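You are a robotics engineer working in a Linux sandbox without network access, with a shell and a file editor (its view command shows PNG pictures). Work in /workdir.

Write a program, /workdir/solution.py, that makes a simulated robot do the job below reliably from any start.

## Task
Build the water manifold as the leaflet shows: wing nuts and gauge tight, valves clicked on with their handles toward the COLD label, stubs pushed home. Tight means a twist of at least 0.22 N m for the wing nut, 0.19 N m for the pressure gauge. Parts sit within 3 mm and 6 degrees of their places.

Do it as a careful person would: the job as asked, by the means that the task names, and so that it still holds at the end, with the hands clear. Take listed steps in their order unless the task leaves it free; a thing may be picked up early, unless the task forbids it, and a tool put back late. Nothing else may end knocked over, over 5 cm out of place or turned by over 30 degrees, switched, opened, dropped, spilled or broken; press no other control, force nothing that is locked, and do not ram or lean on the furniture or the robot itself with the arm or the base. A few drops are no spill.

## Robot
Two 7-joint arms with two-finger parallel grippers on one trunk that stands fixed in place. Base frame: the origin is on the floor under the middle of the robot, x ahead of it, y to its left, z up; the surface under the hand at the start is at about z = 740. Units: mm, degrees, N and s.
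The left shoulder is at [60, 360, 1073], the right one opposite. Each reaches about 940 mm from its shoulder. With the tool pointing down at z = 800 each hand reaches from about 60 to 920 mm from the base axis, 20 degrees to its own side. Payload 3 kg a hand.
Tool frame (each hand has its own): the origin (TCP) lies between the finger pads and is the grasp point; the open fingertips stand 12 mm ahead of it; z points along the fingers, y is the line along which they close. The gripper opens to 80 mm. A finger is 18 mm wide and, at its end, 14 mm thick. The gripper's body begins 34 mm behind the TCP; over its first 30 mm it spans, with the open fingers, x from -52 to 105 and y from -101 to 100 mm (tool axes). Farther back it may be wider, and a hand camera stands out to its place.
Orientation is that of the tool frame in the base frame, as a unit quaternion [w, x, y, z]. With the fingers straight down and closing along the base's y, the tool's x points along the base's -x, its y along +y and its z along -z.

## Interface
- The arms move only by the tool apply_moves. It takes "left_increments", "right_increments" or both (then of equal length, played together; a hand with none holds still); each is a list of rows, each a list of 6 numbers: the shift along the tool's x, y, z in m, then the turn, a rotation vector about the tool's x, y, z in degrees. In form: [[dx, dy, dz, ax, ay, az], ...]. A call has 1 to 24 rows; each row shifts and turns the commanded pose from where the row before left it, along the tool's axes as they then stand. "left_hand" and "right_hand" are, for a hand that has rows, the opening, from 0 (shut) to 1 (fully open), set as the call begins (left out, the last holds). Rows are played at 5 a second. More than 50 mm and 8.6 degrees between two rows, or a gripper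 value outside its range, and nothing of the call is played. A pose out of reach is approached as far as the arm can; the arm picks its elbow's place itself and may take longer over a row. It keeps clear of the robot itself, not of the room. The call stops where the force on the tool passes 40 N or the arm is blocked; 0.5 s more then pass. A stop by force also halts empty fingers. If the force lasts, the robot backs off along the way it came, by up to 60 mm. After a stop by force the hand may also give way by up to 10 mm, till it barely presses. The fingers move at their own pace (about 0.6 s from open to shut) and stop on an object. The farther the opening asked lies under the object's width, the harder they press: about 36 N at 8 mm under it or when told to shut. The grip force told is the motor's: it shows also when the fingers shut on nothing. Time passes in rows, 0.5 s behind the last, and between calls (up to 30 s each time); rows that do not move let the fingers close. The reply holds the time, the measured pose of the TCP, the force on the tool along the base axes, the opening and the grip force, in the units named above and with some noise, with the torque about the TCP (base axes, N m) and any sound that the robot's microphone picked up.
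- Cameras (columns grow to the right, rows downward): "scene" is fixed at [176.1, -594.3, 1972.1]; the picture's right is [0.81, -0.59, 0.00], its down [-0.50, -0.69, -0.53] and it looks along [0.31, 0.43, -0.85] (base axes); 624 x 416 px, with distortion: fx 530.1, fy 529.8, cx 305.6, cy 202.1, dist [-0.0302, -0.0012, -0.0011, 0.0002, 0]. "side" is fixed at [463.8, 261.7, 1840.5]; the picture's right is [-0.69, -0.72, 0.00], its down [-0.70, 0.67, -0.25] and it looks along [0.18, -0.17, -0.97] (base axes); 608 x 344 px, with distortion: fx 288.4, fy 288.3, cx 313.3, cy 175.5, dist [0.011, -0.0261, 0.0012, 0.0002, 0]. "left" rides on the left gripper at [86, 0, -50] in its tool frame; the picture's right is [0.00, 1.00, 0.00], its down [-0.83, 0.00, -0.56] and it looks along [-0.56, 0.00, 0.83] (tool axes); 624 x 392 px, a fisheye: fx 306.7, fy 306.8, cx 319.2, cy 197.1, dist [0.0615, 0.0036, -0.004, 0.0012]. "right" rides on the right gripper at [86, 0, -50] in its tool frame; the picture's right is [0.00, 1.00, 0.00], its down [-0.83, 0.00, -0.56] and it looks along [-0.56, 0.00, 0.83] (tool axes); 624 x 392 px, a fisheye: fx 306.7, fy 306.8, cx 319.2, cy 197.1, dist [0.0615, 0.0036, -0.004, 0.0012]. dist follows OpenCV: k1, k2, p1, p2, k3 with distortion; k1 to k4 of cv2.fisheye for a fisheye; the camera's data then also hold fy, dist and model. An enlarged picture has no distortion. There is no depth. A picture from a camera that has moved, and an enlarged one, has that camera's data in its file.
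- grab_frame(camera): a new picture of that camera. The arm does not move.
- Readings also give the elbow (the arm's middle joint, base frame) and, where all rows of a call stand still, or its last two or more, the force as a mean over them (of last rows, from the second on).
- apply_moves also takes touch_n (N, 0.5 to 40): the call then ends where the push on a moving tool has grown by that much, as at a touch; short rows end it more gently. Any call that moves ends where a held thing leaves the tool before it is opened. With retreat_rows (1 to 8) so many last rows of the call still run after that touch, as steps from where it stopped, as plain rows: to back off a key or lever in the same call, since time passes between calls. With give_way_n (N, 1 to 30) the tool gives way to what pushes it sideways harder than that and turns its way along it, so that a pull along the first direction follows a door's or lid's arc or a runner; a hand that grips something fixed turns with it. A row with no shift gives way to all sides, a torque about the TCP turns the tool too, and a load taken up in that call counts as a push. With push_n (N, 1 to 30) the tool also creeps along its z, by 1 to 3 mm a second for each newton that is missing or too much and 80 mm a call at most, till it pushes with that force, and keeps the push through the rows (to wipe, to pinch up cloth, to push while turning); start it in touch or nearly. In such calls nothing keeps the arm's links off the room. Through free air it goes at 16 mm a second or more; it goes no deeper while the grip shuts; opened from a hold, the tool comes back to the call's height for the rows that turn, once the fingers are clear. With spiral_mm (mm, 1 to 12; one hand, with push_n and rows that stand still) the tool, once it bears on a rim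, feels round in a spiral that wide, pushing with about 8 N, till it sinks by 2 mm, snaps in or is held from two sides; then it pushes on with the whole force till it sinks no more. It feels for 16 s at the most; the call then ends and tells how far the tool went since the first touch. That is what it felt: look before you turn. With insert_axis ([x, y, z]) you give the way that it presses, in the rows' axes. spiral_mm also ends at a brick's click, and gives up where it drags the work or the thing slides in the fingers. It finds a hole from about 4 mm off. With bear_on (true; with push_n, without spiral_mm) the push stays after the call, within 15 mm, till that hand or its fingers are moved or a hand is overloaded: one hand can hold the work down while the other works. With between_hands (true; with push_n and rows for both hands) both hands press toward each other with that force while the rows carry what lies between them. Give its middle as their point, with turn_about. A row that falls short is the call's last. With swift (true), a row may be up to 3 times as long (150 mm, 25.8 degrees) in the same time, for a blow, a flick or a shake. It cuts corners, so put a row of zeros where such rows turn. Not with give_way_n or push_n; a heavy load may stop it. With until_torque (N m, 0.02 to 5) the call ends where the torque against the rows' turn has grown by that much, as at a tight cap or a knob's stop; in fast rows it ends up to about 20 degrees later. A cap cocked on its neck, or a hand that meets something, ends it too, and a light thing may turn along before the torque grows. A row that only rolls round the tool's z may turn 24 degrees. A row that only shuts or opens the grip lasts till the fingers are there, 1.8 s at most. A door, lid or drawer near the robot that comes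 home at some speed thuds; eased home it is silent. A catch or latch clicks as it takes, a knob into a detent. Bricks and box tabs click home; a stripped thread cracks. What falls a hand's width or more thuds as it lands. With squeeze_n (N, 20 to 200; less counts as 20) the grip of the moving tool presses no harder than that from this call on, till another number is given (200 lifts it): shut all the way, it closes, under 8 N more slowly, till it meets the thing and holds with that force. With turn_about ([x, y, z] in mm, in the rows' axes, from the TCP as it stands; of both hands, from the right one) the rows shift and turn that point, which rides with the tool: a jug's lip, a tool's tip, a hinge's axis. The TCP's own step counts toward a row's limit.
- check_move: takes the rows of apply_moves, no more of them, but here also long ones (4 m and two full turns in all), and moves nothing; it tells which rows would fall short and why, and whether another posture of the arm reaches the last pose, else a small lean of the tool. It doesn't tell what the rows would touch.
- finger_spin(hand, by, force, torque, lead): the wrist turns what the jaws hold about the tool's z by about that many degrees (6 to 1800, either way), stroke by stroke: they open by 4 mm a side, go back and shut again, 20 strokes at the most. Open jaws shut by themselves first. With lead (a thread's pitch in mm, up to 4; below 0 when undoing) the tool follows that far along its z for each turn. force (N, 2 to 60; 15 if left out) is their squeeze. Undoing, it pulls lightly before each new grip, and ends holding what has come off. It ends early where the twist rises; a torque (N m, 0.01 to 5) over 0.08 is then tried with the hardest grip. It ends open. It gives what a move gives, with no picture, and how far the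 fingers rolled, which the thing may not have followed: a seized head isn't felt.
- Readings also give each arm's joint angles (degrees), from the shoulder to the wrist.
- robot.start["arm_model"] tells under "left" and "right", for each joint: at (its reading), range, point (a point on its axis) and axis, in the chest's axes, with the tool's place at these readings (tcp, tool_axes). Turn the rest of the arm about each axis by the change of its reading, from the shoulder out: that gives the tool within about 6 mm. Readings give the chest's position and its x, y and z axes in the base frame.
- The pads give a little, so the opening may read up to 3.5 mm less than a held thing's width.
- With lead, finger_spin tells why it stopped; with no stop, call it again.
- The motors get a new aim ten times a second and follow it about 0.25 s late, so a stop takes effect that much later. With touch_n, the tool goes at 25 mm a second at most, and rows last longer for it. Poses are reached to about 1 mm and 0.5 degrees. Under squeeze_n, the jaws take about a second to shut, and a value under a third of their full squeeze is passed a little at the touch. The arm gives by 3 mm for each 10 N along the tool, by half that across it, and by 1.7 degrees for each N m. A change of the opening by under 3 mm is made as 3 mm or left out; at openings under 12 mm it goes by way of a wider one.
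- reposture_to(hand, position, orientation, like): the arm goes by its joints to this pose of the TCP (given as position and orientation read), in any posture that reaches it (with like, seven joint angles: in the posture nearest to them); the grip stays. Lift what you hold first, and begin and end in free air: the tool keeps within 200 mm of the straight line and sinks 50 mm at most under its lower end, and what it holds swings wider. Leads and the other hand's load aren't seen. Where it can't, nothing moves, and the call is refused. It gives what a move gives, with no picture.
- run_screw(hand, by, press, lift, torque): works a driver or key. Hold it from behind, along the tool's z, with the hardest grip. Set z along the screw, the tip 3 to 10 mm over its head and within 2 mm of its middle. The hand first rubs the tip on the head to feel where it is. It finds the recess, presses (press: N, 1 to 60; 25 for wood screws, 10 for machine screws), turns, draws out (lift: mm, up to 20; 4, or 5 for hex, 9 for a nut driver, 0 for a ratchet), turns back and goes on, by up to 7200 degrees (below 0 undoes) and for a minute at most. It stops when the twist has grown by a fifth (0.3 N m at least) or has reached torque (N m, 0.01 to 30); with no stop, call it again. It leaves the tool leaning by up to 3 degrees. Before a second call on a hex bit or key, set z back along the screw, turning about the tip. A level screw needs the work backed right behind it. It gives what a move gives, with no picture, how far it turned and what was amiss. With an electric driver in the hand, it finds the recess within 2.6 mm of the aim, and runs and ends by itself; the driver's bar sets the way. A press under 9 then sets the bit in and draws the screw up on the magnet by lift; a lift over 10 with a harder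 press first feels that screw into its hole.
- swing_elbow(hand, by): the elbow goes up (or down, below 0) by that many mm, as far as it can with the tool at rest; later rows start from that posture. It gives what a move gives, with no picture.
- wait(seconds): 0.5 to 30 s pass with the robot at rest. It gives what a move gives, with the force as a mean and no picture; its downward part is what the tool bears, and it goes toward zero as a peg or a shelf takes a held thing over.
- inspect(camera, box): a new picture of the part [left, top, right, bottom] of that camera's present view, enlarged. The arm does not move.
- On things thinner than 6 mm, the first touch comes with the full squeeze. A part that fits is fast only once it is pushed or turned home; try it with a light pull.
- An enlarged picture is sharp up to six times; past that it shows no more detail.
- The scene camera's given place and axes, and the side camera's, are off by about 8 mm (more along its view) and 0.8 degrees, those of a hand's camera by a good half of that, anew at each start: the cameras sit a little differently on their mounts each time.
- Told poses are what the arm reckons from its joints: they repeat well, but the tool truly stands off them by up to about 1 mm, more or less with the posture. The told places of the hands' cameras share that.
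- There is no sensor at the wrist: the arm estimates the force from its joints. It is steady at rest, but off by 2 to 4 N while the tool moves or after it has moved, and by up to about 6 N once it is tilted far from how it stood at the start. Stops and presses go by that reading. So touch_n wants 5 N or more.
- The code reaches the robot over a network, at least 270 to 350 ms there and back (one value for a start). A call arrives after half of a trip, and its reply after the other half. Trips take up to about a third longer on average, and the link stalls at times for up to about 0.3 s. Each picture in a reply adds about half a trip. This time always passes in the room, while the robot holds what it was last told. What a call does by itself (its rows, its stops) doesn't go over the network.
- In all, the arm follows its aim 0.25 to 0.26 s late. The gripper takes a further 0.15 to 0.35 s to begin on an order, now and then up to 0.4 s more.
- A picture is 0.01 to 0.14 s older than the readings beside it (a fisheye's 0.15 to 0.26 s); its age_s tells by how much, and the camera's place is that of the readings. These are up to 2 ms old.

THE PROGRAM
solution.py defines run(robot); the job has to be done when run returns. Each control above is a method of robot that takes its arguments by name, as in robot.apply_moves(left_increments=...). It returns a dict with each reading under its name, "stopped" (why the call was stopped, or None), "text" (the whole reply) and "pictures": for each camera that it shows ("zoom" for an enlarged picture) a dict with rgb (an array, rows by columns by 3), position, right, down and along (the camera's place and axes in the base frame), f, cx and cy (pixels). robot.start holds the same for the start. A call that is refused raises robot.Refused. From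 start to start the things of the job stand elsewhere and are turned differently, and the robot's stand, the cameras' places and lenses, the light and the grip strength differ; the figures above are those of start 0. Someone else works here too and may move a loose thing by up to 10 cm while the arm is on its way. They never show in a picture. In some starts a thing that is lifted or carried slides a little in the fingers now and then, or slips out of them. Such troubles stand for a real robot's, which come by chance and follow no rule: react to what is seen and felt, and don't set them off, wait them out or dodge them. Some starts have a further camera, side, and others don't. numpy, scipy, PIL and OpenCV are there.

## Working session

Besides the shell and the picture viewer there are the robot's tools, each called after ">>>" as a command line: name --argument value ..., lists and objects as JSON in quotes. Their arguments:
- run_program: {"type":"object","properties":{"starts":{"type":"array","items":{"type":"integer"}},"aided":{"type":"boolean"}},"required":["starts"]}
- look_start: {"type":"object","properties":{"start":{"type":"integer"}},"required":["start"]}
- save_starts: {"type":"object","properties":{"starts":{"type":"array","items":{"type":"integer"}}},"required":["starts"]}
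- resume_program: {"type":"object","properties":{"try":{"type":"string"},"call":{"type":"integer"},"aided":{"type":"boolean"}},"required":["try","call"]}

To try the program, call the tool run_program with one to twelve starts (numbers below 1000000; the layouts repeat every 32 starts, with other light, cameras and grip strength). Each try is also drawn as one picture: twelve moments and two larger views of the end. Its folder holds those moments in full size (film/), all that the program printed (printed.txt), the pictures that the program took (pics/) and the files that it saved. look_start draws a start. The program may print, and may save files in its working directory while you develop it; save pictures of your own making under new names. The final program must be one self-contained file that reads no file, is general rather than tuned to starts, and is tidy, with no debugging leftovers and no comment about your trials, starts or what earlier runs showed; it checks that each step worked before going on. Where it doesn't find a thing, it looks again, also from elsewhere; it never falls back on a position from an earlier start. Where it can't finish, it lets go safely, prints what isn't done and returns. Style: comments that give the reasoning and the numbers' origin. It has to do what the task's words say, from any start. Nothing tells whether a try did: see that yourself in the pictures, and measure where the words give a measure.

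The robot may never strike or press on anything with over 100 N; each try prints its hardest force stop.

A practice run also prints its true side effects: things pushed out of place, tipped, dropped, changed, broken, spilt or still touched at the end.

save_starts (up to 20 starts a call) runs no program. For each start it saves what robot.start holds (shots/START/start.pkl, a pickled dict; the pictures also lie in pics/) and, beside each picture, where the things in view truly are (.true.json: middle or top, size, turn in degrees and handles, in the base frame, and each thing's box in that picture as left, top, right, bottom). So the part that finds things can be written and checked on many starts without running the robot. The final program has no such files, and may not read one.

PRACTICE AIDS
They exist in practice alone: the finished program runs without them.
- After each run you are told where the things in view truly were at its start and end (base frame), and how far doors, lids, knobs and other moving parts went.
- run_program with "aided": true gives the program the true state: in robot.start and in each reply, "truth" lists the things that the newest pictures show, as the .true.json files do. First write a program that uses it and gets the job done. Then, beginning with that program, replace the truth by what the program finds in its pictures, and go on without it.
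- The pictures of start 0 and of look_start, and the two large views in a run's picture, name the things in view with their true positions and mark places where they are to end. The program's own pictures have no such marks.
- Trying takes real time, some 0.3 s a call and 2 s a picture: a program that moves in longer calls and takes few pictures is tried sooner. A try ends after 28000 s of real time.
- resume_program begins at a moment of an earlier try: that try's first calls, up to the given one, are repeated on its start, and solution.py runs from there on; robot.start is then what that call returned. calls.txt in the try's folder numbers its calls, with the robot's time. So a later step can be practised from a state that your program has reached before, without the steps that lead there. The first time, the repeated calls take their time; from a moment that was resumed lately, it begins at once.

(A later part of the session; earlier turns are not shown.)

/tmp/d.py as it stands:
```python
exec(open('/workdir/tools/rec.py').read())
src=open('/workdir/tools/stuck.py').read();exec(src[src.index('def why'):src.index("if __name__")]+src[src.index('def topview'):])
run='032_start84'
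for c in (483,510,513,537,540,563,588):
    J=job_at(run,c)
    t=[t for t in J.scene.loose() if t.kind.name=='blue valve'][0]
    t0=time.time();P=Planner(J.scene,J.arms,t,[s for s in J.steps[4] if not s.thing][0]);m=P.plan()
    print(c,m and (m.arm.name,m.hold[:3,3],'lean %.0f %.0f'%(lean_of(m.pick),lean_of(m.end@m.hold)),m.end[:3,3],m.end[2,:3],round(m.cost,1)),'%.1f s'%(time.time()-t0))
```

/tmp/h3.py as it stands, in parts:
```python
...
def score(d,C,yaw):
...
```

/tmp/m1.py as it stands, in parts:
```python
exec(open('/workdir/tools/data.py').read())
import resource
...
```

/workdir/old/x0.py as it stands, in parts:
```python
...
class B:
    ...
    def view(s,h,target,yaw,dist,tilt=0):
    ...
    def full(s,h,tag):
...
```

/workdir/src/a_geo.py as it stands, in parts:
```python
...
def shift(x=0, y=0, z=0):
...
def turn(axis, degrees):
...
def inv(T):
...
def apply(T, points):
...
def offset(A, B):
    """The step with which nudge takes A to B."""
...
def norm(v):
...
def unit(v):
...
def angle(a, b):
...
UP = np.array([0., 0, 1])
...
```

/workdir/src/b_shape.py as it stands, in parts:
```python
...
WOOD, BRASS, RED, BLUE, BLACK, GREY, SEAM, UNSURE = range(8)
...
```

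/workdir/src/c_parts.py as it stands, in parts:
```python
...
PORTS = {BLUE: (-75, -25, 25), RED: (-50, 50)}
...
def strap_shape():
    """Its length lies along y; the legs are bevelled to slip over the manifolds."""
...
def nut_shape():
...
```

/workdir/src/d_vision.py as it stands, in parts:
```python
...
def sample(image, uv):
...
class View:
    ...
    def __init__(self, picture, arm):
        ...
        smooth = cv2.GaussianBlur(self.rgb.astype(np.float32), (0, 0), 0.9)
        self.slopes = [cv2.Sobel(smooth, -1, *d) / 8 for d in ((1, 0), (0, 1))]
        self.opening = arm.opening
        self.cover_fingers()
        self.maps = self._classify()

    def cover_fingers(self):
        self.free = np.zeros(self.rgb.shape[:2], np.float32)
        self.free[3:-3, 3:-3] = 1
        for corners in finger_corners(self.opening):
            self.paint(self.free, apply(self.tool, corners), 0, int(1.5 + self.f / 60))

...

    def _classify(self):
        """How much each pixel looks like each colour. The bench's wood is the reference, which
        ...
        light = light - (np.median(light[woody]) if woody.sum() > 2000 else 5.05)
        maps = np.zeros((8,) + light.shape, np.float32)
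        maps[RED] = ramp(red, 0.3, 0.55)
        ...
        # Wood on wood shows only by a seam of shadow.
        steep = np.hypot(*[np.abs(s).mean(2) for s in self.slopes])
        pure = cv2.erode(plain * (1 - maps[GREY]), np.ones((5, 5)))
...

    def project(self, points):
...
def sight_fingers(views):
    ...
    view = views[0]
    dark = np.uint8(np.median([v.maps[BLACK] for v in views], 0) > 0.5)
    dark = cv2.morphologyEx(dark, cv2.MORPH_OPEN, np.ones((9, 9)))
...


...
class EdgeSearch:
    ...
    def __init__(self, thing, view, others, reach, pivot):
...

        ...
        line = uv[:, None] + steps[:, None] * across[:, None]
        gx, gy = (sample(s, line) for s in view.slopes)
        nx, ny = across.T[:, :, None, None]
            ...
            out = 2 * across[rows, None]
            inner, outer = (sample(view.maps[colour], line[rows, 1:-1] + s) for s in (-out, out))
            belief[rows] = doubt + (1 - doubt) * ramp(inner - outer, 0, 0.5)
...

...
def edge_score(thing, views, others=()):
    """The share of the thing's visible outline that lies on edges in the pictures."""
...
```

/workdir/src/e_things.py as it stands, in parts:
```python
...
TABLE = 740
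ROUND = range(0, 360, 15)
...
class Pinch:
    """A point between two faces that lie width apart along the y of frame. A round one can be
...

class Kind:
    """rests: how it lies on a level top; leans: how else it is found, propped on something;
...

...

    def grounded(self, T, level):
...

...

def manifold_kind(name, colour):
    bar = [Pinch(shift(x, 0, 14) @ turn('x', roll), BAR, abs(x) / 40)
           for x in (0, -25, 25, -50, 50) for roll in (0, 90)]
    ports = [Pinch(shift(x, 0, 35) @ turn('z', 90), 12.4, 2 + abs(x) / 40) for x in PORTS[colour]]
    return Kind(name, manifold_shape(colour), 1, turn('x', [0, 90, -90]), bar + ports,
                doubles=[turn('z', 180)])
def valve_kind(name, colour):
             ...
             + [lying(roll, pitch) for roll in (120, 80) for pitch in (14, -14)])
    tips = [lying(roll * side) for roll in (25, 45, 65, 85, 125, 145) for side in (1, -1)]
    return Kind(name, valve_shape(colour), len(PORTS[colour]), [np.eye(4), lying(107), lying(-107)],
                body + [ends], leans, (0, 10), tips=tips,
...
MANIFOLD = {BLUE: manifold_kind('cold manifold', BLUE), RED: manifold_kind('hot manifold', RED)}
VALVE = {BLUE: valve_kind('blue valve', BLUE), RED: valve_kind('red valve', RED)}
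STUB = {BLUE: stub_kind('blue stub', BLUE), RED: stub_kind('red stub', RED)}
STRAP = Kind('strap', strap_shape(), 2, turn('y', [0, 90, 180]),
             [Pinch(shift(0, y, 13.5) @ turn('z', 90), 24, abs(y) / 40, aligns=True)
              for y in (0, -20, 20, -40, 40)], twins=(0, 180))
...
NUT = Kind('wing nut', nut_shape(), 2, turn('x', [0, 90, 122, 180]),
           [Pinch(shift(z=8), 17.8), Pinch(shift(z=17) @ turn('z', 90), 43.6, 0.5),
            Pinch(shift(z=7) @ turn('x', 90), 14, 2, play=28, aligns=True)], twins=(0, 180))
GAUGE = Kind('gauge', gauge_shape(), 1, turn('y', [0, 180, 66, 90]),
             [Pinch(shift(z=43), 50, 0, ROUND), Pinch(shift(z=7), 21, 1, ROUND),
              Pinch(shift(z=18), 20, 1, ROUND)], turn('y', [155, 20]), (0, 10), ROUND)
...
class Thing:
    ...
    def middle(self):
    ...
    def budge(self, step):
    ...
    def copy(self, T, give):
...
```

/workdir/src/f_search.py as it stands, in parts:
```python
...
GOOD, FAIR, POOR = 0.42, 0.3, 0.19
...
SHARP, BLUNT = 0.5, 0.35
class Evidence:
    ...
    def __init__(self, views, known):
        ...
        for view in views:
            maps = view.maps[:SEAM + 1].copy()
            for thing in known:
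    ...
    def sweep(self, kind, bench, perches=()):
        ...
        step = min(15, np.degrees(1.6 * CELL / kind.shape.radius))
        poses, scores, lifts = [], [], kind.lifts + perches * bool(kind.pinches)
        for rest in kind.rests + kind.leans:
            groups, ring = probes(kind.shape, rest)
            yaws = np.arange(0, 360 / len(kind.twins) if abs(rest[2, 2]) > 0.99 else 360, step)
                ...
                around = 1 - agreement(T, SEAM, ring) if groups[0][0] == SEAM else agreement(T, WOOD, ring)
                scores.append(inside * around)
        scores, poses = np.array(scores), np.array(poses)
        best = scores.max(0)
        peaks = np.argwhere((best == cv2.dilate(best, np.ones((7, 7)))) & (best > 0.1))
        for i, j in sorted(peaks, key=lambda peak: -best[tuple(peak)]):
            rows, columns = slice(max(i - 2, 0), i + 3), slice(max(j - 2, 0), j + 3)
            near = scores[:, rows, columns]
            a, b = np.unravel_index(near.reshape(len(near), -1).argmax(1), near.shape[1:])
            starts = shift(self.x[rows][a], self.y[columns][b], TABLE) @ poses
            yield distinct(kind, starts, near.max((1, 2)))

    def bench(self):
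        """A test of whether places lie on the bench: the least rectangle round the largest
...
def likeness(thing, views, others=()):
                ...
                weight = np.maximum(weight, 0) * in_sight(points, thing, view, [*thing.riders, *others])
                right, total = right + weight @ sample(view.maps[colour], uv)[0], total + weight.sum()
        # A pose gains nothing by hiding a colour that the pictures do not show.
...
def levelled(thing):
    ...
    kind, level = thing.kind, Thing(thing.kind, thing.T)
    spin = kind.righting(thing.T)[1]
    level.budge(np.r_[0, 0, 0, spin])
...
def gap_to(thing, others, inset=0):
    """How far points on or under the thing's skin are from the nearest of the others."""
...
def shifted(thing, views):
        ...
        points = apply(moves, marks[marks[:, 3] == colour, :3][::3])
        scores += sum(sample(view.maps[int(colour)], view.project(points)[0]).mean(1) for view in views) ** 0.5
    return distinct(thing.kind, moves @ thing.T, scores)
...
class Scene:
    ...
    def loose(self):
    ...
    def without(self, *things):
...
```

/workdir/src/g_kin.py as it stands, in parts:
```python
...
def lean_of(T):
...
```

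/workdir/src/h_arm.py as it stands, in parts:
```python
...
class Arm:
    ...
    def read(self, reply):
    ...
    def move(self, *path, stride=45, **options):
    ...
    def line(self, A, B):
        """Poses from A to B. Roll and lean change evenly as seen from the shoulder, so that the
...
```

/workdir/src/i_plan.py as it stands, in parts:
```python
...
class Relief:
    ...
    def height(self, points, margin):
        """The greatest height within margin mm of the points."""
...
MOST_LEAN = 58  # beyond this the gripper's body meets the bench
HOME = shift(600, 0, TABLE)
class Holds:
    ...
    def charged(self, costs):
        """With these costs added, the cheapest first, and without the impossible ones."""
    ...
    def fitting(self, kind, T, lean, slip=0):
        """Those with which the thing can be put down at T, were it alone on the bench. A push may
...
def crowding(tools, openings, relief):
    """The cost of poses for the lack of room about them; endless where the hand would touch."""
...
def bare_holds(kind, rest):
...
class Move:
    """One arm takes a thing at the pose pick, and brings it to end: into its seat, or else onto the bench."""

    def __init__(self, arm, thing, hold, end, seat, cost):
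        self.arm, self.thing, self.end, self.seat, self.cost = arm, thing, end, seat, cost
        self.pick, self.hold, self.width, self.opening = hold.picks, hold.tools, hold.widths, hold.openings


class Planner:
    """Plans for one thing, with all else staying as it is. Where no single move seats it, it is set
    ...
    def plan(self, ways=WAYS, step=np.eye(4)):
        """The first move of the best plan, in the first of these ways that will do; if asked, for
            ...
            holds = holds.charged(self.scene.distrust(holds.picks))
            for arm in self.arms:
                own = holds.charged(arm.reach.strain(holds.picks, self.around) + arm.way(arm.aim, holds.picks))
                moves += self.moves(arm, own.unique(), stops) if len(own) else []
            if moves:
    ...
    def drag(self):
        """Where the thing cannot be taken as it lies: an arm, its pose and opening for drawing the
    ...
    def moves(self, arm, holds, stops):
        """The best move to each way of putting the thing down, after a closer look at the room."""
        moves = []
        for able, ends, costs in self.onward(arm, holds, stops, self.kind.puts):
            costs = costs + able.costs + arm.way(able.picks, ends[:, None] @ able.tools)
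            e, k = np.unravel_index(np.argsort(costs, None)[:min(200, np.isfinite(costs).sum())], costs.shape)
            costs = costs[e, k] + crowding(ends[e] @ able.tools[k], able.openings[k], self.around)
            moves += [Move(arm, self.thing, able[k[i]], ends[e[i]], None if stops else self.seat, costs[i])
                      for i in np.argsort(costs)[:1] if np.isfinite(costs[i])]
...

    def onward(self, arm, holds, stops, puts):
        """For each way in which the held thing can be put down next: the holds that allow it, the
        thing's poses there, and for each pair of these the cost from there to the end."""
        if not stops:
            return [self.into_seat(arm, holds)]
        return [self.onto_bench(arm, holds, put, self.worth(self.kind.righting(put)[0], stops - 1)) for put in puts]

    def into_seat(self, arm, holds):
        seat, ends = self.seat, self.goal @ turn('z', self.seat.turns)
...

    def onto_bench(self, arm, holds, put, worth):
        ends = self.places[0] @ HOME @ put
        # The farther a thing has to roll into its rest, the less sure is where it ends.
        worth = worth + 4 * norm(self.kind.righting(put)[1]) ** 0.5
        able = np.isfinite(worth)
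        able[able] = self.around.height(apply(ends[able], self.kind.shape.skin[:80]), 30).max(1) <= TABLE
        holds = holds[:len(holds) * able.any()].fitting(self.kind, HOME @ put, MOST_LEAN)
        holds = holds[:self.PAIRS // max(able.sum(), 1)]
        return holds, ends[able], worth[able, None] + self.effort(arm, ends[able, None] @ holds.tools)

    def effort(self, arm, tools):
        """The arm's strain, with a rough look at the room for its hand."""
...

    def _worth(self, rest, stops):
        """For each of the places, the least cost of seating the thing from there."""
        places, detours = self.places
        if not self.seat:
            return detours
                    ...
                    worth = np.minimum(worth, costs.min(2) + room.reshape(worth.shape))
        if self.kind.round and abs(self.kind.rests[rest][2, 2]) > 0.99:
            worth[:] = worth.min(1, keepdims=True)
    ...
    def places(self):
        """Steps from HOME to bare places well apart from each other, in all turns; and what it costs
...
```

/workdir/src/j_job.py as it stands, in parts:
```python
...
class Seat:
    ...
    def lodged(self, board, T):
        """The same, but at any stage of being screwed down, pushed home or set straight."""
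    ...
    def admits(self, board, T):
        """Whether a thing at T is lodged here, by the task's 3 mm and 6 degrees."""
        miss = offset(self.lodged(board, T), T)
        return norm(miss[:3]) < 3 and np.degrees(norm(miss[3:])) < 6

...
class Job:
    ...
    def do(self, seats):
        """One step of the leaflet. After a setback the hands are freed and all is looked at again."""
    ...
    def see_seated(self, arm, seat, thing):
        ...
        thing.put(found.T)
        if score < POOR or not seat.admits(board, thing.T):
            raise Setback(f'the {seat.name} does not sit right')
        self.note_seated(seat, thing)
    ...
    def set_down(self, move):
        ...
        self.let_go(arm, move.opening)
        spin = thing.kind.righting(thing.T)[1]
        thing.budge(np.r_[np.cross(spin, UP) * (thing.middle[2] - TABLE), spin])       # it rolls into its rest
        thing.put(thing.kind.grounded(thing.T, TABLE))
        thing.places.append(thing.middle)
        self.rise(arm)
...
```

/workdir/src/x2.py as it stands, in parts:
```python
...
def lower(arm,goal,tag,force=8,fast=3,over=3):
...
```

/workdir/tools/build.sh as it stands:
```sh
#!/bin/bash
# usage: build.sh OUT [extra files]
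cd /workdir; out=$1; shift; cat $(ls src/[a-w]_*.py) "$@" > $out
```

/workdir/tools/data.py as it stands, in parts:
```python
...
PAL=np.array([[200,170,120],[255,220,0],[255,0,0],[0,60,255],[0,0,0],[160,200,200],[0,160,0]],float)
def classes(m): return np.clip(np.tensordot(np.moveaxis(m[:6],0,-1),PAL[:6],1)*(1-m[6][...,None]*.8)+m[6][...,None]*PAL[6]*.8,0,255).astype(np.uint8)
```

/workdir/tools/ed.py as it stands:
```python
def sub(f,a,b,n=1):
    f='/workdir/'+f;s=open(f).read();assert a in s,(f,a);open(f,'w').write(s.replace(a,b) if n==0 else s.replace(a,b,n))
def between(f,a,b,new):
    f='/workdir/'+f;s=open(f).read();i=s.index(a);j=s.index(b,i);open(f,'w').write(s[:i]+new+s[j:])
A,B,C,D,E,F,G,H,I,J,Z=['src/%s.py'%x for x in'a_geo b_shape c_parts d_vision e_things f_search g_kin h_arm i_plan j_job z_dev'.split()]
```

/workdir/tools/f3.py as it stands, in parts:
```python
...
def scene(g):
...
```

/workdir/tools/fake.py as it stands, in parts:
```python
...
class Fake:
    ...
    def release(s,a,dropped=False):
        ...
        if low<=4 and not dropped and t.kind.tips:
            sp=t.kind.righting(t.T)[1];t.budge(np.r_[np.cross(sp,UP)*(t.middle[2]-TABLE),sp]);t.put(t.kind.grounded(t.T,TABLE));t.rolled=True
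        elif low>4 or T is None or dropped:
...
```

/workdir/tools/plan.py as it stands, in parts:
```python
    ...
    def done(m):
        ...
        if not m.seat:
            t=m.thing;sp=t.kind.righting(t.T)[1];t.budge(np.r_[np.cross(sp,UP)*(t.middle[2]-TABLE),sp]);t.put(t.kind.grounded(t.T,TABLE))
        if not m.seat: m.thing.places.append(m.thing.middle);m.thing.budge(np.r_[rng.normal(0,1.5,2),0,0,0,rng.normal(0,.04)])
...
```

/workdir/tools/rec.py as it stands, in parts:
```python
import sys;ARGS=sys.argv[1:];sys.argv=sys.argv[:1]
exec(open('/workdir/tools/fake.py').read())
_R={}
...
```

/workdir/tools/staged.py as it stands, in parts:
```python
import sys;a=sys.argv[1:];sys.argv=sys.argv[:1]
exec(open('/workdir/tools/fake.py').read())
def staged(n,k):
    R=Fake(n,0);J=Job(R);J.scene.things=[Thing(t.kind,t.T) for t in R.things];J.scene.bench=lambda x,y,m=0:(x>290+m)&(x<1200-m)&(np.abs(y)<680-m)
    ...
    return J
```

View /workdir/v/a.png

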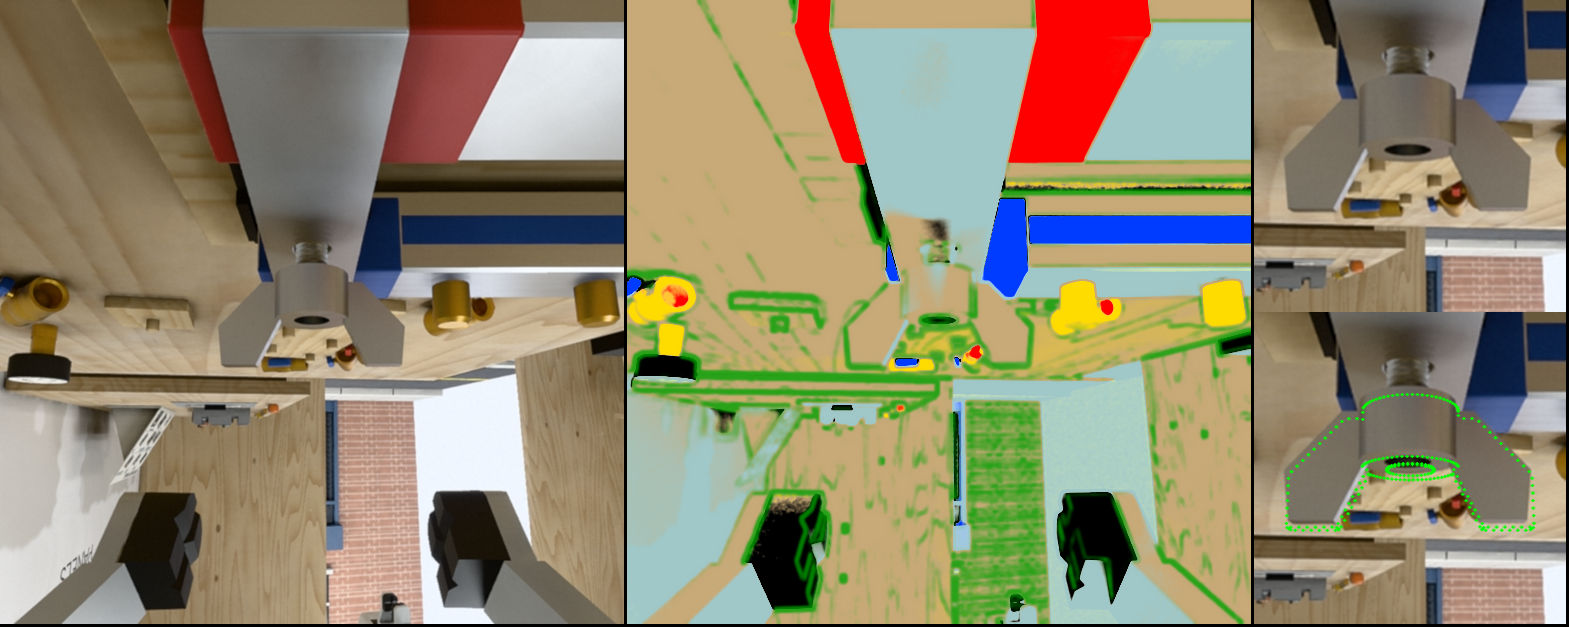

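```bash
cd /workdir && grep -n "\.maps\|\.slopes" src/*.py tools/*.py | cut -c1-170; python - <<'E'
exec(open('tools/ed.py').read())
sub(D,"""        self.slopes = [cv2.Sobel(smooth, -1, *d) / 8 for d in ((1, 0), (0, 1))]
        self.opening = arm.opening
        self.cover_fingers()
        self.maps = self._classify()
""","""        slopes = [cv2.Sobel(smooth, -1, *d) / 8 for d in ((1, 0), (0, 1))]
        self.opening = arm.opening
        self.cover_fingers()
        # A survey holds ten views at once, so these are kept as small integers.
        self.maps = np.uint8(255 * self._classify(slopes) + 0.5)
        self.slopes = [np.int16(256 * slope) for slope in slopes]

    def share(self, colour, uv):
        return sample(self.maps[colour], uv) / 255
""")
sub(D,"def _classify(self):","def _classify(self, slopes):")
sub(D,"maps = np.zeros((8,) + light.shape, np.float32)","maps = np.zeros((SEAM + 1,) + light.shape, np.float32)")
sub(D,"for s in self.slopes])","for s in slopes])")
sub(D,"np.median([v.maps[BLACK] for v in views], 0) > 0.5","np.median([v.maps[BLACK] for v in views], 0) > 127")
sub(D,"gx, gy = (sample(s, line) for s in view.slopes)","gx, gy = (sample(s, line) / np.float32(256) for s in view.slopes)")
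sub(D,"inner, outer = (sample(view.maps[colour], line[rows, 1:-1] + s) for s in (-out, out))","inner, outer = (view.share(colour, line[rows, 1:-1] + s) for s in (-out, out))")
sub(F,"maps = view.maps[:SEAM + 1].copy()","maps = view.maps / np.float32(255)")
sub(F,"weight @ sample(view.maps[colour], uv)[0]","weight @ view.share(colour, uv)[0]")
sub(F,"sum(sample(view.maps[int(colour)], view.project(points)[0]).mean(1) for view in views)","sum(view.share(int(colour), view.project(points)[0]).mean(1) for view in views)")
sub(F,"""        poses, scores, lifts = [], [], kind.lifts + perches * bool(kind.pinches)
""","""        poses, scores, lifts = [], [], kind.lifts + perches * bool(kind.pinches)
        best = np.zeros((nx, ny), np.float32)
""")
sub(F,"""                scores.append(inside * around)
        scores, poses = np.array(scores), np.array(poses)
        best = scores.max(0)
""","""                score = np.clip(inside * around, 0, 1)
                best = np.maximum(best, score)
                scores.append(np.uint8(255 * score))
""")
sub(F,"""            near = scores[:, rows, columns]
""","""            near = np.array([score[rows, columns] for score in scores]) / 255
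""")
sub(F,"TABLE) @ poses\n","TABLE) @ np.array(poses)\n")
sub(J,"""        miss = offset(self.lodged(board, T), T)
        return""","""        middle = shift(*self.kind.shape.middle)
        miss = offset(self.lodged(board, T) @ middle, T @ middle)
        return""")
sub(J,"""        if score < POOR or not seat.admits(board, thing.T):
""","""        # Steel that is seen at a slant mirrors the wood, so clear edges will do without the colour.
        if score < POOR and edge_score(thing, [view], others) < SHARP or not seat.admits(board, thing.T):
""")
sub('tools/data.py',"def classes(m): return","def classes(m):\n    m=m/255\n    return")
E
timeout 500 python /tmp/m1.py; cat /tmp/s1.py; cat tools/all.sh
```

```text
src/d_vision.py:33:        self.slopes = [cv2.Sobel(smooth, -1, *d) / 8 for d in ((1, 0), (0, 1))]
src/d_vision.py:36:        self.maps = self._classify()
src/d_vision.py:72:        steep = np.hypot(*[np.abs(s).mean(2) for s in self.slopes])
src/d_vision.py:99:    dark = np.uint8(np.median([v.maps[BLACK] for v in views], 0) > 0.5)
src/d_vision.py:155:        gx, gy = (sample(s, line) for s in view.slopes)
src/d_vision.py:170:            inner, outer = (sample(view.maps[colour], line[rows, 1:-1] + s) for s in (-out, out))
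src/f_search.py:24:            maps = view.maps[:SEAM + 1].copy()
src/f_search.py:138:                right, total = right + weight @ sample(view.maps[colour], uv)[0], total + weight.sum()
src/f_search.py:226:        scores += sum(sample(view.maps[int(colour)], view.project(points)[0]).mean(1) for view in views) ** 0.5
src/x2.py:68:        w=np.maximum((unit(view.camera[:3,3]-P)*N).sum(-1),0);tot=tot+(sample(view.maps[c],view.project(P)[0])*w).sum(1)/w.sum(1)
import peak MB 109 now 109 t 0.8
views peak MB 230 now 230 t 1.5
fingers peak MB 230 now 231 t 1.6
begin peak MB 338 now 310 t 37.8
leaflet [1016.  -14.  895.]; cold manifold [742. -29. 761.]; hot manifold [816. -49. 761.]; board [598. -23. 775.]; peg board [571. 320. 750.]; gauge stand [688. 280. 750.]; blue stub [ 595. -273.  794.]; red stub [ 593. -319.  794.]; blue stub [ 591. -365.  794.]; blue stub [ 590. -411.  793.]; red stub [ 588. -457.  793.]; strap [ 816. -361.  749.]; strap [ 461. -388.  749.]; red valve [449. 161. 751.]; blue valve [449. 350. 751.]; blue valve [667. 176. 751.]; red valve [779. 211. 751.]; gauge [424. 440. 766.]; blue valve [759. 346. 751.]; wing nut [ 468. -180.  749.]; wing nut [ 400. -101.  749.]; rack [ 592. -365.  753.]; []
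update peak MB 348 now 280 t 67.5
[]
exec(open('/workdir/tools/data.py').read())
for n in map(int,sys.argv[1:]):
    t0=time.time();V=survey(n);sight_fingers(V[:5]);sight_fingers(V[5:])
    S=Scene(V);known=S.things
    print(n,'%.1f'%(time.time()-t0),[k.name for k in S.missing()],flush=True)
    pickle.dump(([(t.kind.name,t.T,(t.give is FLAT,quality(t,V,known))) for t in known],[V[0].arm.mount,V[-1].arm.mount],[v.slack for v in V]),open(f'/tmp/found{n}.pkl','wb'))
#!/bin/bash
python3 $1 $(seq 1 2 31) > /tmp/odd.txt 2>&1 & python3 $1 $(seq 0 2 30) > /tmp/even.txt 2>&1; wait
```

```bash
cd /workdir && cat > /tmp/rs.py <<'E'
exec(open('/workdir/tools/staged.py').read())
ONLY=os.environ.get('ONLY')
for n in map(int,a):
  for step,kind,rests in [(0,MANIFOLD[BLUE],turn('x',[90,-90])),(1,STRAP,turn('y',[90,180])),(2,NUT,turn('x',[0,122,180])),(3,GAUGE,turn('y',[180,66,90])),(4,VALVE[RED],turn('y',[180]))]:
    if ONLY and ONLY not in kind.name: continue
    J=staged(n,step);rng=np.random.default_rng(n)
    t=[t for t in J.scene.loose() if t.kind is kind][0];home=t.middle;seat=[s for s in J.steps[step] if s.kind is t.kind][-1]
    for k,rest in enumerate(rests):
        out=[];rest=kind.grounded(rest@shift(*-kind.shape.middle),0)
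        while len(out)<3:
            t.T=shift(*(home[:2]+rng.normal(0,60,2)),TABLE)@turn('z',rng.uniform(0,360))@rest
            if gap_to(t,J.scene.without(t)).min()<0 or not J.scene.bench(*t.middle[:2],30): continue
            t0=time.time();P=Planner(J.scene,J.arms,t,seat);m=P.plan()
            out.append(('%d/%d%s'%(round(lean_of(m.pick)),round(lean_of(m.end@m.hold)),'' if m.seat else '*') if m else 'drag' if P.drag() else 'NONE(%d,%d g%.0f)'%(*t.middle[:2],gap_to(t,J.scene.without(t)).min()))+':%.0f'%(time.time()-t0))
        print(n,kind.name,round(angle(rest[:3,2],UP)),*out,flush=True)
E
(timeout 560 python /tmp/rs.py 11 > /tmp/o1.txt &) ; timeout 560 python /tmp/rs.py 4 > /tmp/o2.txt; sleep 5; cat /tmp/o1.txt /tmp/o2.txt
```

```text
11 cold manifold 90 NONE(721,-72 g26):6 NONE(720,-154 g17):3 NONE(699,-115 g3):5
11 cold manifold 90 NONE(777,0 g0):5 NONE(704,-73 g11):6 NONE(751,-91 g8):6
11 strap 90 NONE(394,-325 g50):4 NONE(362,-424 g50):3 NONE(426,-410 g50):4
11 strap 180 NONE(433,-415 g50):5 NONE(420,-357 g50):6 NONE(383,-365 g50):5
11 wing nut 0 10/10:0 15/15:0 10/10:0
11 wing nut 122 NONE(376,-432 g50):4 NONE(527,-534 g50):4 NONE(514,-477 g50):4
11 wing nut 180 NONE(477,-485 g50):10 NONE(395,-502 g50):9 NONE(371,-575 g50):8
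11 gauge 180 40/50*:1 40/50*:1 40/50*:1
11 gauge 66 21/45:0 drag:1 26/40:0
11 gauge 90 20/20*:0 10/14*:0 50/40:0
11 red valve 180 45/43*:2 40/48*:2 55/33*:2
4 cold manifold 90 NONE(771,291 g1):4 NONE(737,391 g1):4 NONE(748,308 g14):5
4 cold manifold 90 NONE(854,294 g3):3 NONE(783,409 g23):4 NONE(821,259 g28):3
4 strap 90 NONE(348,-78 g50):3 NONE(427,-166 g50):4 NONE(350,-58 g50):2
4 strap 180 NONE(402,-53 g50):6 NONE(406,-37 g50):6 NONE(522,-182 g50):5
4 wing nut 0 15/15:0 5/5:0 10/10:0
4 wing nut 122 NONE(533,-287 g50):5 NONE(537,-270 g50):4 NONE(654,-416 g50):4
4 wing nut 180 NONE(499,-354 g50):14 NONE(478,-278 g50):15 NONE(607,-411 g50):10
4 gauge 180 40/50*:1 45/45*:1 55/35*:1
4 gauge 66 4/4*:1 51/15:0 26/40:0
4 gauge 90 15/9*:1 25/1*:1 55/35:0
4 red valve 180 40/48*:2 55/33*:1 drag:9
```

```bash
cd /workdir && python - <<'E'
exec(open('tools/ed.py').read())
between(E,'class Kind:','def manifold_kind','''class Put:
    """A way to set a thing down on the bench, the number of the rest that it then rolls into by
    itself, and that roll in the thing's own frame."""

    def __init__(self, kind, T, rest):
        self.T, self.rest = T, rest
        spin = offset(T, kind.rests[rest])[3:]
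        radius = apply(np.array([T, kind.rests[rest]]), kind.shape.middle)[:, 2].mean()
        self.roll = inv(T) @ shift(*np.cross(spin, UP) * radius) @ kind.rests[rest]
        # The farther it has to roll, the less sure is where it ends.
        self.cost = 4 * norm(spin) ** 0.5


class Kind:
    """rests: how it lies on a level top; leans: how else it is found, propped on something;
    lifts: how far above the bench; tips: how else it may be set down, each with the rest that it ends in.
    twins: the turns about its z after which it looks the same; doubles: the moves after which it
    nearly does; reversible: whether either end may be the lower."""

    def __init__(self, name, shape, count=1, rests=(np.eye(4),), pinches=(), leans=(), lifts=(0,),
                 twins=(0,), doubles=(), tips=(), reversible=False):
        self.name, self.shape, self.count, self.pinches, self.lifts = name, shape, count, pinches, lifts
        self.twins, self.doubles = turn('z', twins), doubles
        self.round = twins is ROUND
        # The moves that make another hold of a hold; a round thing is held with its y across the jaws.
        self.swaps = turn('z', [0, 180]) if self.round else self.twins
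        if reversible:
            self.swaps = np.vstack([self.swaps, self.swaps @ shift(*2 * shape.middle) @ turn('y', 180)])
        placed = lambda R: self.grounded(R @ shift(*-shape.middle), 0)
        self.rests, self.leans = [placed(R) for R in rests], [placed(R) for R in leans]
        self.puts = [Put(self, T, rest) for rest, T in enumerate(self.rests)]
        self.tips = [Put(self, placed(R), rest) for R, rest in tips]

    def grounded(self, T, level):
        return shift(z=level - apply(T, self.shape.corners)[..., 2].min(-1)) @ T

    def righting(self, T):
        """The rotation vector that leads from T to the nearest rest."""
        ups = np.vstack([(T @ self.twins)[:, :3, :3] @ rest[2, :3] for rest in self.rests])
        up = ups[ups[:, 2].argmax()]
        return unit(np.cross(up, UP)) * np.radians(angle(up, UP))


''')
sub(E,"""    ports = [Pinch(shift(x, 0, 35) @ turn('z', 90), 12.4, 2 + abs(x) / 40) for x in PORTS[colour]]
""","""    # Only by the very end of a port can a manifold that lies on its side be righted.
    ports = [Pinch(shift(x, 0, z) @ turn('z', 90), 12.4, cost + abs(x) / 40)
             for x in PORTS[colour] for z, cost in ((35, 2), (46, 5))]
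""")
sub(E,"""    tips = [lying(roll * side) for roll in (25, 45, 65, 85, 125, 145) for side in (1, -1)]
""","""    tips = [(lying(roll * side), rest) for roll in (25, 45, 65, 85, 125, 145) for side, rest in ((1, 1), (-1, 2))]
""")
between(E,"STRAP = Kind(","GAUGE = Kind(","""# A strap that has fallen on its side is pinched by its plate and tipped onto its back, past its balance
# at 16 degrees. From there it is pinched by a leg and tipped end over end, past its balance at 102.
STRAP = Kind('strap', strap_shape(), 2, turn('y', [0, 90, 180]),
             [Pinch(shift(0, y, 13.5) @ turn('z', 90), 24, abs(y) / 40, aligns=True) for y in (0, -20, 20, -40, 40)]
             + [Pinch(shift(0, y, 6) @ turn('z', 90), 24, 4) for y in (-58, 58)]
             + [Pinch(shift(x, 0, 13.5) @ turn('x', 90), 5, 4) for x in (-14, 14)],
             twins=(0, 180), tips=[(turn('y', 116), 2), (turn('x', 73), 0)])
# The nut is pinched across its hub, from wing tip to wing tip, or with one finger between the wings.
NUT = Kind('wing nut', nut_shape(), 2, turn('x', [0, 90, 122, 180]),
           [Pinch(shift(z=8), 17.8), Pinch(shift(z=7) @ turn('x', 90), 14, 2, play=28, aligns=True)]
           + [Pinch(shift(z=z) @ turn('z', 90), 43.6, cost) for z, cost in ((17, 0.5), (14, 3))], twins=(0, 180))
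""")
sub(F,"spin = kind.righting(thing.T)[1]","spin = kind.righting(thing.T)")
sub(I,'''    """One arm takes a thing at the pose pick, and brings it to end: into its seat, or else onto the bench."""

    def __init__(self, arm, thing, hold, end, seat, cost):
        self.arm, self.thing, self.end, self.seat, self.cost = arm, thing, end, seat, cost
''','''    """One arm takes a thing at the pose pick, and brings it to end: into its seat, or else onto
    the bench, where it may roll."""

    def __init__(self, arm, thing, hold, end, seat, roll, cost):
        self.arm, self.thing, self.end, self.seat, self.roll, self.cost = arm, thing, end, seat, roll, cost
''')
sub(I,"""        moves = []
        for able, ends, costs in self.onward(arm, holds, stops, self.kind.puts):
""","""        moves, seat = [], None if stops else self.seat
        for put, able, ends, costs in self.onward(arm, holds, stops, self.kind.puts + self.kind.tips):
""")
sub(I,"ends[e[i]], None if stops else self.seat, costs[i])","ends[e[i]], seat, put.roll, costs[i])")
between(I,"    def onward(","    def into_seat",'''    def onward(self, arm, holds, stops, puts):
        """Each way in which the held thing can be put down next, with the holds that allow it, the
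        thing's poses there, and for each pair of these the cost from there to the end."""
        if not stops:
            return [(put, *self.into_seat(arm, holds)) for put in puts if put is self.kind.puts[0]]
        return [(put, *self.onto_bench(arm, holds, put, self.worth(put.rest, stops - 1))) for put in puts]

''')
between(I,"    def onto_bench(","    def effort(",'''    def onto_bench(self, arm, holds, put, worth):
        ends, able = self.places[0] @ HOME @ put.T, np.isfinite(worth)
        skin = self.kind.shape.skin[:80]
        able[able] = self.around.height(apply(ends[able], np.vstack([skin, apply(put.roll, skin)])), 30).max(1) <= TABLE
        holds = holds[:len(holds) * able.any()].fitting(self.kind, HOME @ put.T, MOST_LEAN)
        holds = holds[:self.PAIRS // max(able.sum(), 1)]
        return holds, ends[able], put.cost + worth[able, None] + self.effort(arm, ends[able, None] @ holds.tools)

''')
sub(I,"""        for arm in self.arms:
            for holds, _, costs in self.onward(arm, bare_holds(self.kind, rest), stops, self.kind.rests):
""","""        for puts, arm in itertools.product([self.kind.puts, self.kind.tips], self.arms):
            if puts is self.kind.tips and np.isfinite(worth).any():
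                break
            for _, holds, _, costs in self.onward(arm, bare_holds(self.kind, rest), stops, puts):
""")
sub(J,"""        spin = thing.kind.righting(thing.T)[1]
        thing.budge(np.r_[np.cross(spin, UP) * (thing.middle[2] - TABLE), spin])       # it rolls into its rest
        thing.put(thing.kind.grounded(thing.T, TABLE))
""","""        thing.put(move.end @ move.roll)
""")
sub('tools/fake.py',"sp=t.kind.righting(t.T)[1];","sp=t.kind.righting(t.T);")
E
grep -n "righting\|\.tips\|\.puts" src/*.py tools/*.py | cut -c1-150
(timeout 560 python /tmp/rs.py 11 > /tmp/o1.txt 2>&1 &) ; timeout 560 python /tmp/rs.py 4 > /tmp/o2.txt 2>&1; sleep 5; cat /tmp/o1.txt /tmp/o2.txt
```

```text
src/e_things.py:52:        self.puts = [Put(self, T, rest) for rest, T in enumerate(self.rests)]
src/e_things.py:53:        self.tips = [Put(self, placed(R), rest) for R, rest in tips]
src/e_things.py:58:    def righting(self, T):
src/f_search.py:152:    spin = kind.righting(thing.T)
src/i_plan.py:265:        for put, able, ends, costs in self.onward(arm, holds, stops, self.kind.puts + self.kind.tips):
src/i_plan.py:277:            return [(put, *self.into_seat(arm, holds)) for put in puts if put is self.kind.puts[0]]
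src/i_plan.py:316:        for puts, arm in itertools.product([self.kind.puts, self.kind.tips], self.arms):
src/i_plan.py:317:            if puts is self.kind.tips and np.isfinite(worth).any():
tools/fake.py:89:        if low<=4 and not dropped and t.kind.tips:
tools/fake.py:90:            sp=t.kind.righting(t.T);t.budge(np.r_[np.cross(sp,UP)*(t.middle[2]-TABLE),sp]);t.put(t.kind.grounded(t.T,TABLE));t.rolled
tools/plan.py:9:        log.append('%s%s%d/%d%s'%(m.arm.name[0],m.thing.kind.name.split()[-1][0],round(lean_of(m.pick)),round(lean_of(m.end@m.hold)),(
tools/plan.py:13:            t=m.thing;sp=t.kind.righting(t.T)[1];t.budge(np.r_[np.cross(sp,UP)*(t.middle[2]-TABLE),sp]);t.put(t.kind.grounded(t.T,TAB
11 cold manifold 90 NONE(721,-72 g26):8 NONE(720,-154 g17):3 NONE(699,-115 g3):6
11 cold manifold 90 drag:1 0/0*:1 NONE(751,-91 g8):6
11 strap 90 NONE(394,-325 g50):15 NONE(362,-424 g50):9 NONE(426,-410 g50):14
11 strap 180 50/57*:0 50/57*:0 50/57*:0
11 wing nut 0 10/10:0 15/15:0 10/10:0
11 wing nut 122 drag:1 7/25*:0 3/35*:0
11 wing nut 180 NONE(477,-485 g50):11 NONE(395,-502 g50):10 NONE(371,-575 g50):8
11 gauge 180 40/50*:1 40/50*:1 40/50*:1
11 gauge 66 21/45:0 drag:1 26/40:0
11 gauge 90 20/20*:0 10/14*:0 50/40:0
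11 red valve 180 45/43*:2 40/48*:2 55/33*:2
4 cold manifold 90 15/15*:1 15/15*:1 15/15*:1
4 cold manifold 90 15/15*:1 15/15*:1 10/10*:1
4 strap 90 NONE(348,-78 g50):13 NONE(427,-166 g50):17 NONE(350,-58 g50):9
4 strap 180 50/57*:0 50/57*:0 10/10*:1
4 wing nut 0 15/15:0 5/5:0 10/10:0
4 wing nut 122 7/25*:1 7/25*:1 7/25*:0
4 wing nut 180 NONE(499,-354 g50):15 NONE(478,-278 g50):17 NONE(607,-411 g50):11
4 gauge 180 40/50*:1 45/45*:1 55/35*:1
4 gauge 66 4/4*:1 51/15:0 26/40:0
4 gauge 90 15/9*:1 25/1*:1 55/35:0
4 red valve 180 40/48*:2 55/33*:1 drag:9
```

```bash
cd /workdir && python - <<'E'
exec(open('tools/ed.py').read())
sub(I,"""            return [(put, *self.into_seat(arm, holds)) for put in puts if put is self.kind.puts[0]]
""","""            return [(self.kind.puts[0], *self.into_seat(arm, holds))]
""")
between(I,"        for puts, arm in itertools.product([self.kind.puts","        if self.kind.round and abs","""        for puts in (self.kind.puts, self.kind.tips * bool(stops)):
            for arm in self.arms if np.isinf(worth).all() else ():
                for _, holds, _, costs in self.onward(arm, bare_holds(self.kind, rest), stops, puts):
                    holds = holds.charged(costs.min(0, initial=np.inf))[:self.PAIRS // max(detours.size, 1)]
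                    worth = np.minimum(worth, self.taking(arm, holds)) if len(holds) else worth
""")
sub(I,"""    def _worth(self, rest, stops):""",'''    def taking(self, arm, holds):
        """For each of the places, the cost of the best of these holds on a thing that lies there."""
        places = self.places[0]
        costs = holds.costs + self.effort(arm, places[:, :, None] @ holds.picks)
        best = holds[costs.argmin(2).ravel()]
        room = crowding(places.reshape(-1, 4, 4) @ best.picks, best.openings, self.around)
        return costs.min(2) + room.reshape(places.shape[:2])

    def _worth(self, rest, stops):''')
between(I,"        places, detours = self.places\n","        if self.kind.round and abs","""        detours = self.places[1]
        if not self.seat:
            return detours
        worth, holds = np.full(detours.shape, np.inf), bare_holds(self.kind, rest)
        # Tipping the thing at a later stop is weighed only where nothing else will do.
        for puts in (self.kind.puts, self.kind.tips)[:1 + bool(stops)]:
            for arm in self.arms:
                for _, able, _, costs in self.onward(arm, holds, stops, puts):
                    able = able.charged(costs.min(0, initial=np.inf))[:self.PAIRS // max(detours.size, 1)]
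                    worth = np.minimum(worth, self.taking(arm, able)) if len(able) else worth
            if np.isfinite(worth).any():
                break
""")
sub('tools/plan.py',"t=m.thing;sp=t.kind.righting(t.T)[1];t.budge(np.r_[np.cross(sp,UP)*(t.middle[2]-TABLE),sp]);t.put(t.kind.grounded(t.T,TABLE))","t=m.thing;t.put(m.end@m.roll)")
E
cat tools/plan.py; cat > /tmp/d1.py <<'E'
exec(open('/workdir/tools/data.py').read())
for kind,r in((STRAP,1),(STRAP,2),(NUT,3),(NUT,2),(MANIFOLD[BLUE],1),(MANIFOLD[RED],1)):
    h=bare_holds(kind,r);print(kind.name,r,len(h),sorted(set(zip(h.widths.tolist(),lean_of(h.picks).round().tolist()))))
    for put in kind.puts+kind.tips:
        f=h.fitting(kind,HOME@put.T,MOST_LEAN);print('   ->',round(angle(put.T[:3,2],UP)),put.rest,len(f),sorted(set(zip(lean_of(f.picks).round().tolist(),lean_of(HOME@put.T@f.tools).round().tolist())))[:12])
E
python /tmp/d1.py
```

```text
exec(open('/workdir/tools/staged.py').read())
for n in map(int,a):
    J=staged(n,0);log=[];t0=time.time();worst=0;ok='OK';rng=np.random.default_rng(n+100*int(os.environ.get('MOVE',0)))
    if os.environ.get('MOVE'):
        R=Fake(n,int(os.environ['MOVE']));R.things=J.scene.things
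        for t in J.scene.loose():
            if t.kind not in STUB.values() and levelled(t) is not None and abs(t.kind.grounded(t.T,TABLE)[2,3]-t.T[2,3])<3: R.scatter(t,shift(*t.middle)@turn('z',rng.uniform(-30,30))@shift(*-t.middle)@t.T,30)
    def done(m):
        log.append('%s%s%d/%d%s'%(m.arm.name[0],m.thing.kind.name.split()[-1][0],round(lean_of(m.pick)),round(lean_of(m.end@m.hold)),('' if m.seat else '*')+'S'*bool(abs(m.opening-m.width-10)>.1 and abs(m.opening-m.width-28)>.1)+'V'*bool(m.width==14)+'T'*(not m.seat and any(np.allclose(m.end[2,:3],r[2,:3]) for r in m.thing.kind.tips))))
        for arm in J.arms: arm.aim=arm.park
        m.arm.aim=shift(z=70)@m.end@m.hold;m.thing.T=m.end
        if not m.seat:
            t=m.thing;t.put(m.end@m.roll)
        if not m.seat: m.thing.places.append(m.thing.middle);m.thing.budge(np.r_[rng.normal(0,1.5,2),0,0,0,rng.normal(0,.04)])
        if m.seat:
            J.note_seated(m.seat,m.thing);m.seat.fast=True
            if m.seat.thread: J.over_seat(m.seat,m.seat.thread.height,range(-105,121,15),m.seat.thread.clear);m.thing.T=shift(z=-m.seat.thread.travel)@m.end
            if m.seat.push: J.over_seat(m.seat,m.thing.shape.corners[:,2].max()+12,[0],0)
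            if m.seat.handle: [J.over_seat(m.seat,54,sg*np.linspace(-4,18,4),34) for sg in (1,-1)]
    def drag(arm,t,tool,o,step): log.append('DRAG%s%s%d/%d/o%d'%(arm.name[0],t.kind.name.split()[-1][0],norm(step[:3,3]),round(lean_of(tool)),o));t.T=step@t.T
    J.pick=lambda p,m:J.scene.failed.append(m.pick) or m;J.insert=J.set_down=done;J.drag=drag;J.carry=lambda p,m:m
    try:
        for k,seats in enumerate(J.steps):
            for _ in range(25):
                t1=time.time();go=J.advance(seats);worst=max(worst,time.time()-t1)
                if not go: break
            else: raise Setback('loop')
    except Setback as e:
        ok='FAIL %s'%e;pickle.dump(([(t.kind.name,t.T,t in J.scene.loose()) for t in J.scene.things],k),open(f'/tmp/stuck{n}.pkl','wb'))
    print(n,ok,'moves %d cpu %.0f worst %.1f'%(len(log),time.time()-t0,worst),' '.join(log),flush=True)
strap 1 68 [(5.0, 0.0), (5.0, 5.0), (5.0, 10.0), (5.0, 15.0), (5.0, 20.0), (5.0, 25.0), (5.0, 30.0), (5.0, 35.0), (5.0, 40.0), (5.0, 45.0)]
   -> 0 0 0 []
   -> 90 1 34 [(0.0, 0.0), (5.0, 5.0), (10.0, 10.0), (15.0, 15.0), (20.0, 20.0), (25.0, 25.0), (30.0, 30.0), (35.0, 35.0), (40.0, 40.0), (45.0, 45.0)]
   -> 180 2 0 []
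   -> 116 2 0 []
   -> 73 0 0 []
strap 2 62 [(24.0, 0.0), (24.0, 5.0), (24.0, 10.0), (24.0, 15.0), (24.0, 20.0), (24.0, 25.0), (24.0, 30.0), (24.0, 35.0), (24.0, 40.0), (24.0, 45.0), (24.0, 50.0)]
   -> 0 0 0 []
   -> 90 1 0 []
   -> 180 2 62 [(0.0, 0.0), (5.0, 5.0), (10.0, 10.0), (15.0, 15.0), (20.0, 20.0), (25.0, 25.0), (30.0, 30.0), (35.0, 35.0), (40.0, 40.0), (45.0, 45.0), (50.0, 50.0)]
   -> 116 2 0 []
   -> 73 0 1 [(50.0, 57.0)]
wing nut 3 66 [(17.8, 0.0), (17.8, 5.0), (17.8, 10.0), (17.8, 15.0), (17.8, 20.0), (17.8, 25.0), (17.8, 30.0), (17.8, 35.0), (17.8, 40.0), (17.8, 45.0), (17.8, 50.0), (43.6, 0.0), (43.6, 5.0), (43.6, 10.0), (43.6, 15.0), (43.6, 20.0), (43.6, 25.0), (43.6, 30.0), (43.6, 35.0), (43.6, 40.0), (43.6, 45.0)]
   -> 0 0 0 []
   -> 90 1 0 []
   -> 122 2 0 []
   -> 180 3 66 [(0.0, 0.0), (5.0, 5.0), (10.0, 10.0), (15.0, 15.0), (20.0, 20.0), (25.0, 25.0), (30.0, 30.0), (35.0, 35.0), (40.0, 40.0), (45.0, 45.0), (50.0, 50.0)]
wing nut 2 12 [(43.6, 2.0), (43.6, 3.0), (43.6, 7.0)]
   -> 0 0 0 []
   -> 90 1 5 [(2.0, 30.0), (3.0, 35.0), (7.0, 25.0)]
   -> 122 2 6 [(2.0, 2.0), (3.0, 3.0), (7.0, 7.0)]
   -> 180 3 0 []
cold manifold 1 158 [(12.4, 0.0), (12.4, 5.0), (12.4, 10.0), (12.4, 15.0), (12.4, 20.0), (12.4, 25.0), (12.4, 30.0), (12.4, 35.0), (12.4, 40.0), (12.4, 45.0), (12.4, 50.0), (28.0, 0.0), (28.0, 5.0), (28.0, 10.0), (28.0, 15.0), (28.0, 20.0), (28.0, 25.0), (28.0, 30.0)]
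   -> 0 0 6 [(45.0, 45.0), (50.0, 40.0)]
   -> 90 1 158 [(0.0, 0.0), (5.0, 5.0), (10.0, 10.0), (15.0, 15.0), (20.0, 20.0), (25.0, 25.0), (30.0, 30.0), (35.0, 35.0), (40.0, 40.0), (45.0, 45.0), (50.0, 50.0)]
   -> 90 2 0 []
hot manifold 1 124 [(12.4, 0.0), (12.4, 5.0), (12.4, 10.0), (12.4, 15.0), (12.4, 20.0), (12.4, 25.0), (12.4, 30.0), (12.4, 35.0), (12.4, 40.0), (12.4, 45.0), (12.4, 50.0), (28.0, 0.0), (28.0, 5.0), (28.0, 10.0), (28.0, 15.0), (28.0, 20.0), (28.0, 25.0), (28.0, 30.0)]
   -> 0 0 4 [(45.0, 45.0), (50.0, 40.0)]
   -> 90 1 124 [(0.0, 0.0), (5.0, 5.0), (10.0, 10.0), (15.0, 15.0), (20.0, 20.0), (25.0, 25.0), (30.0, 30.0), (35.0, 35.0), (40.0, 40.0), (45.0, 45.0), (50.0, 50.0)]
   -> 90 2 0 []
```

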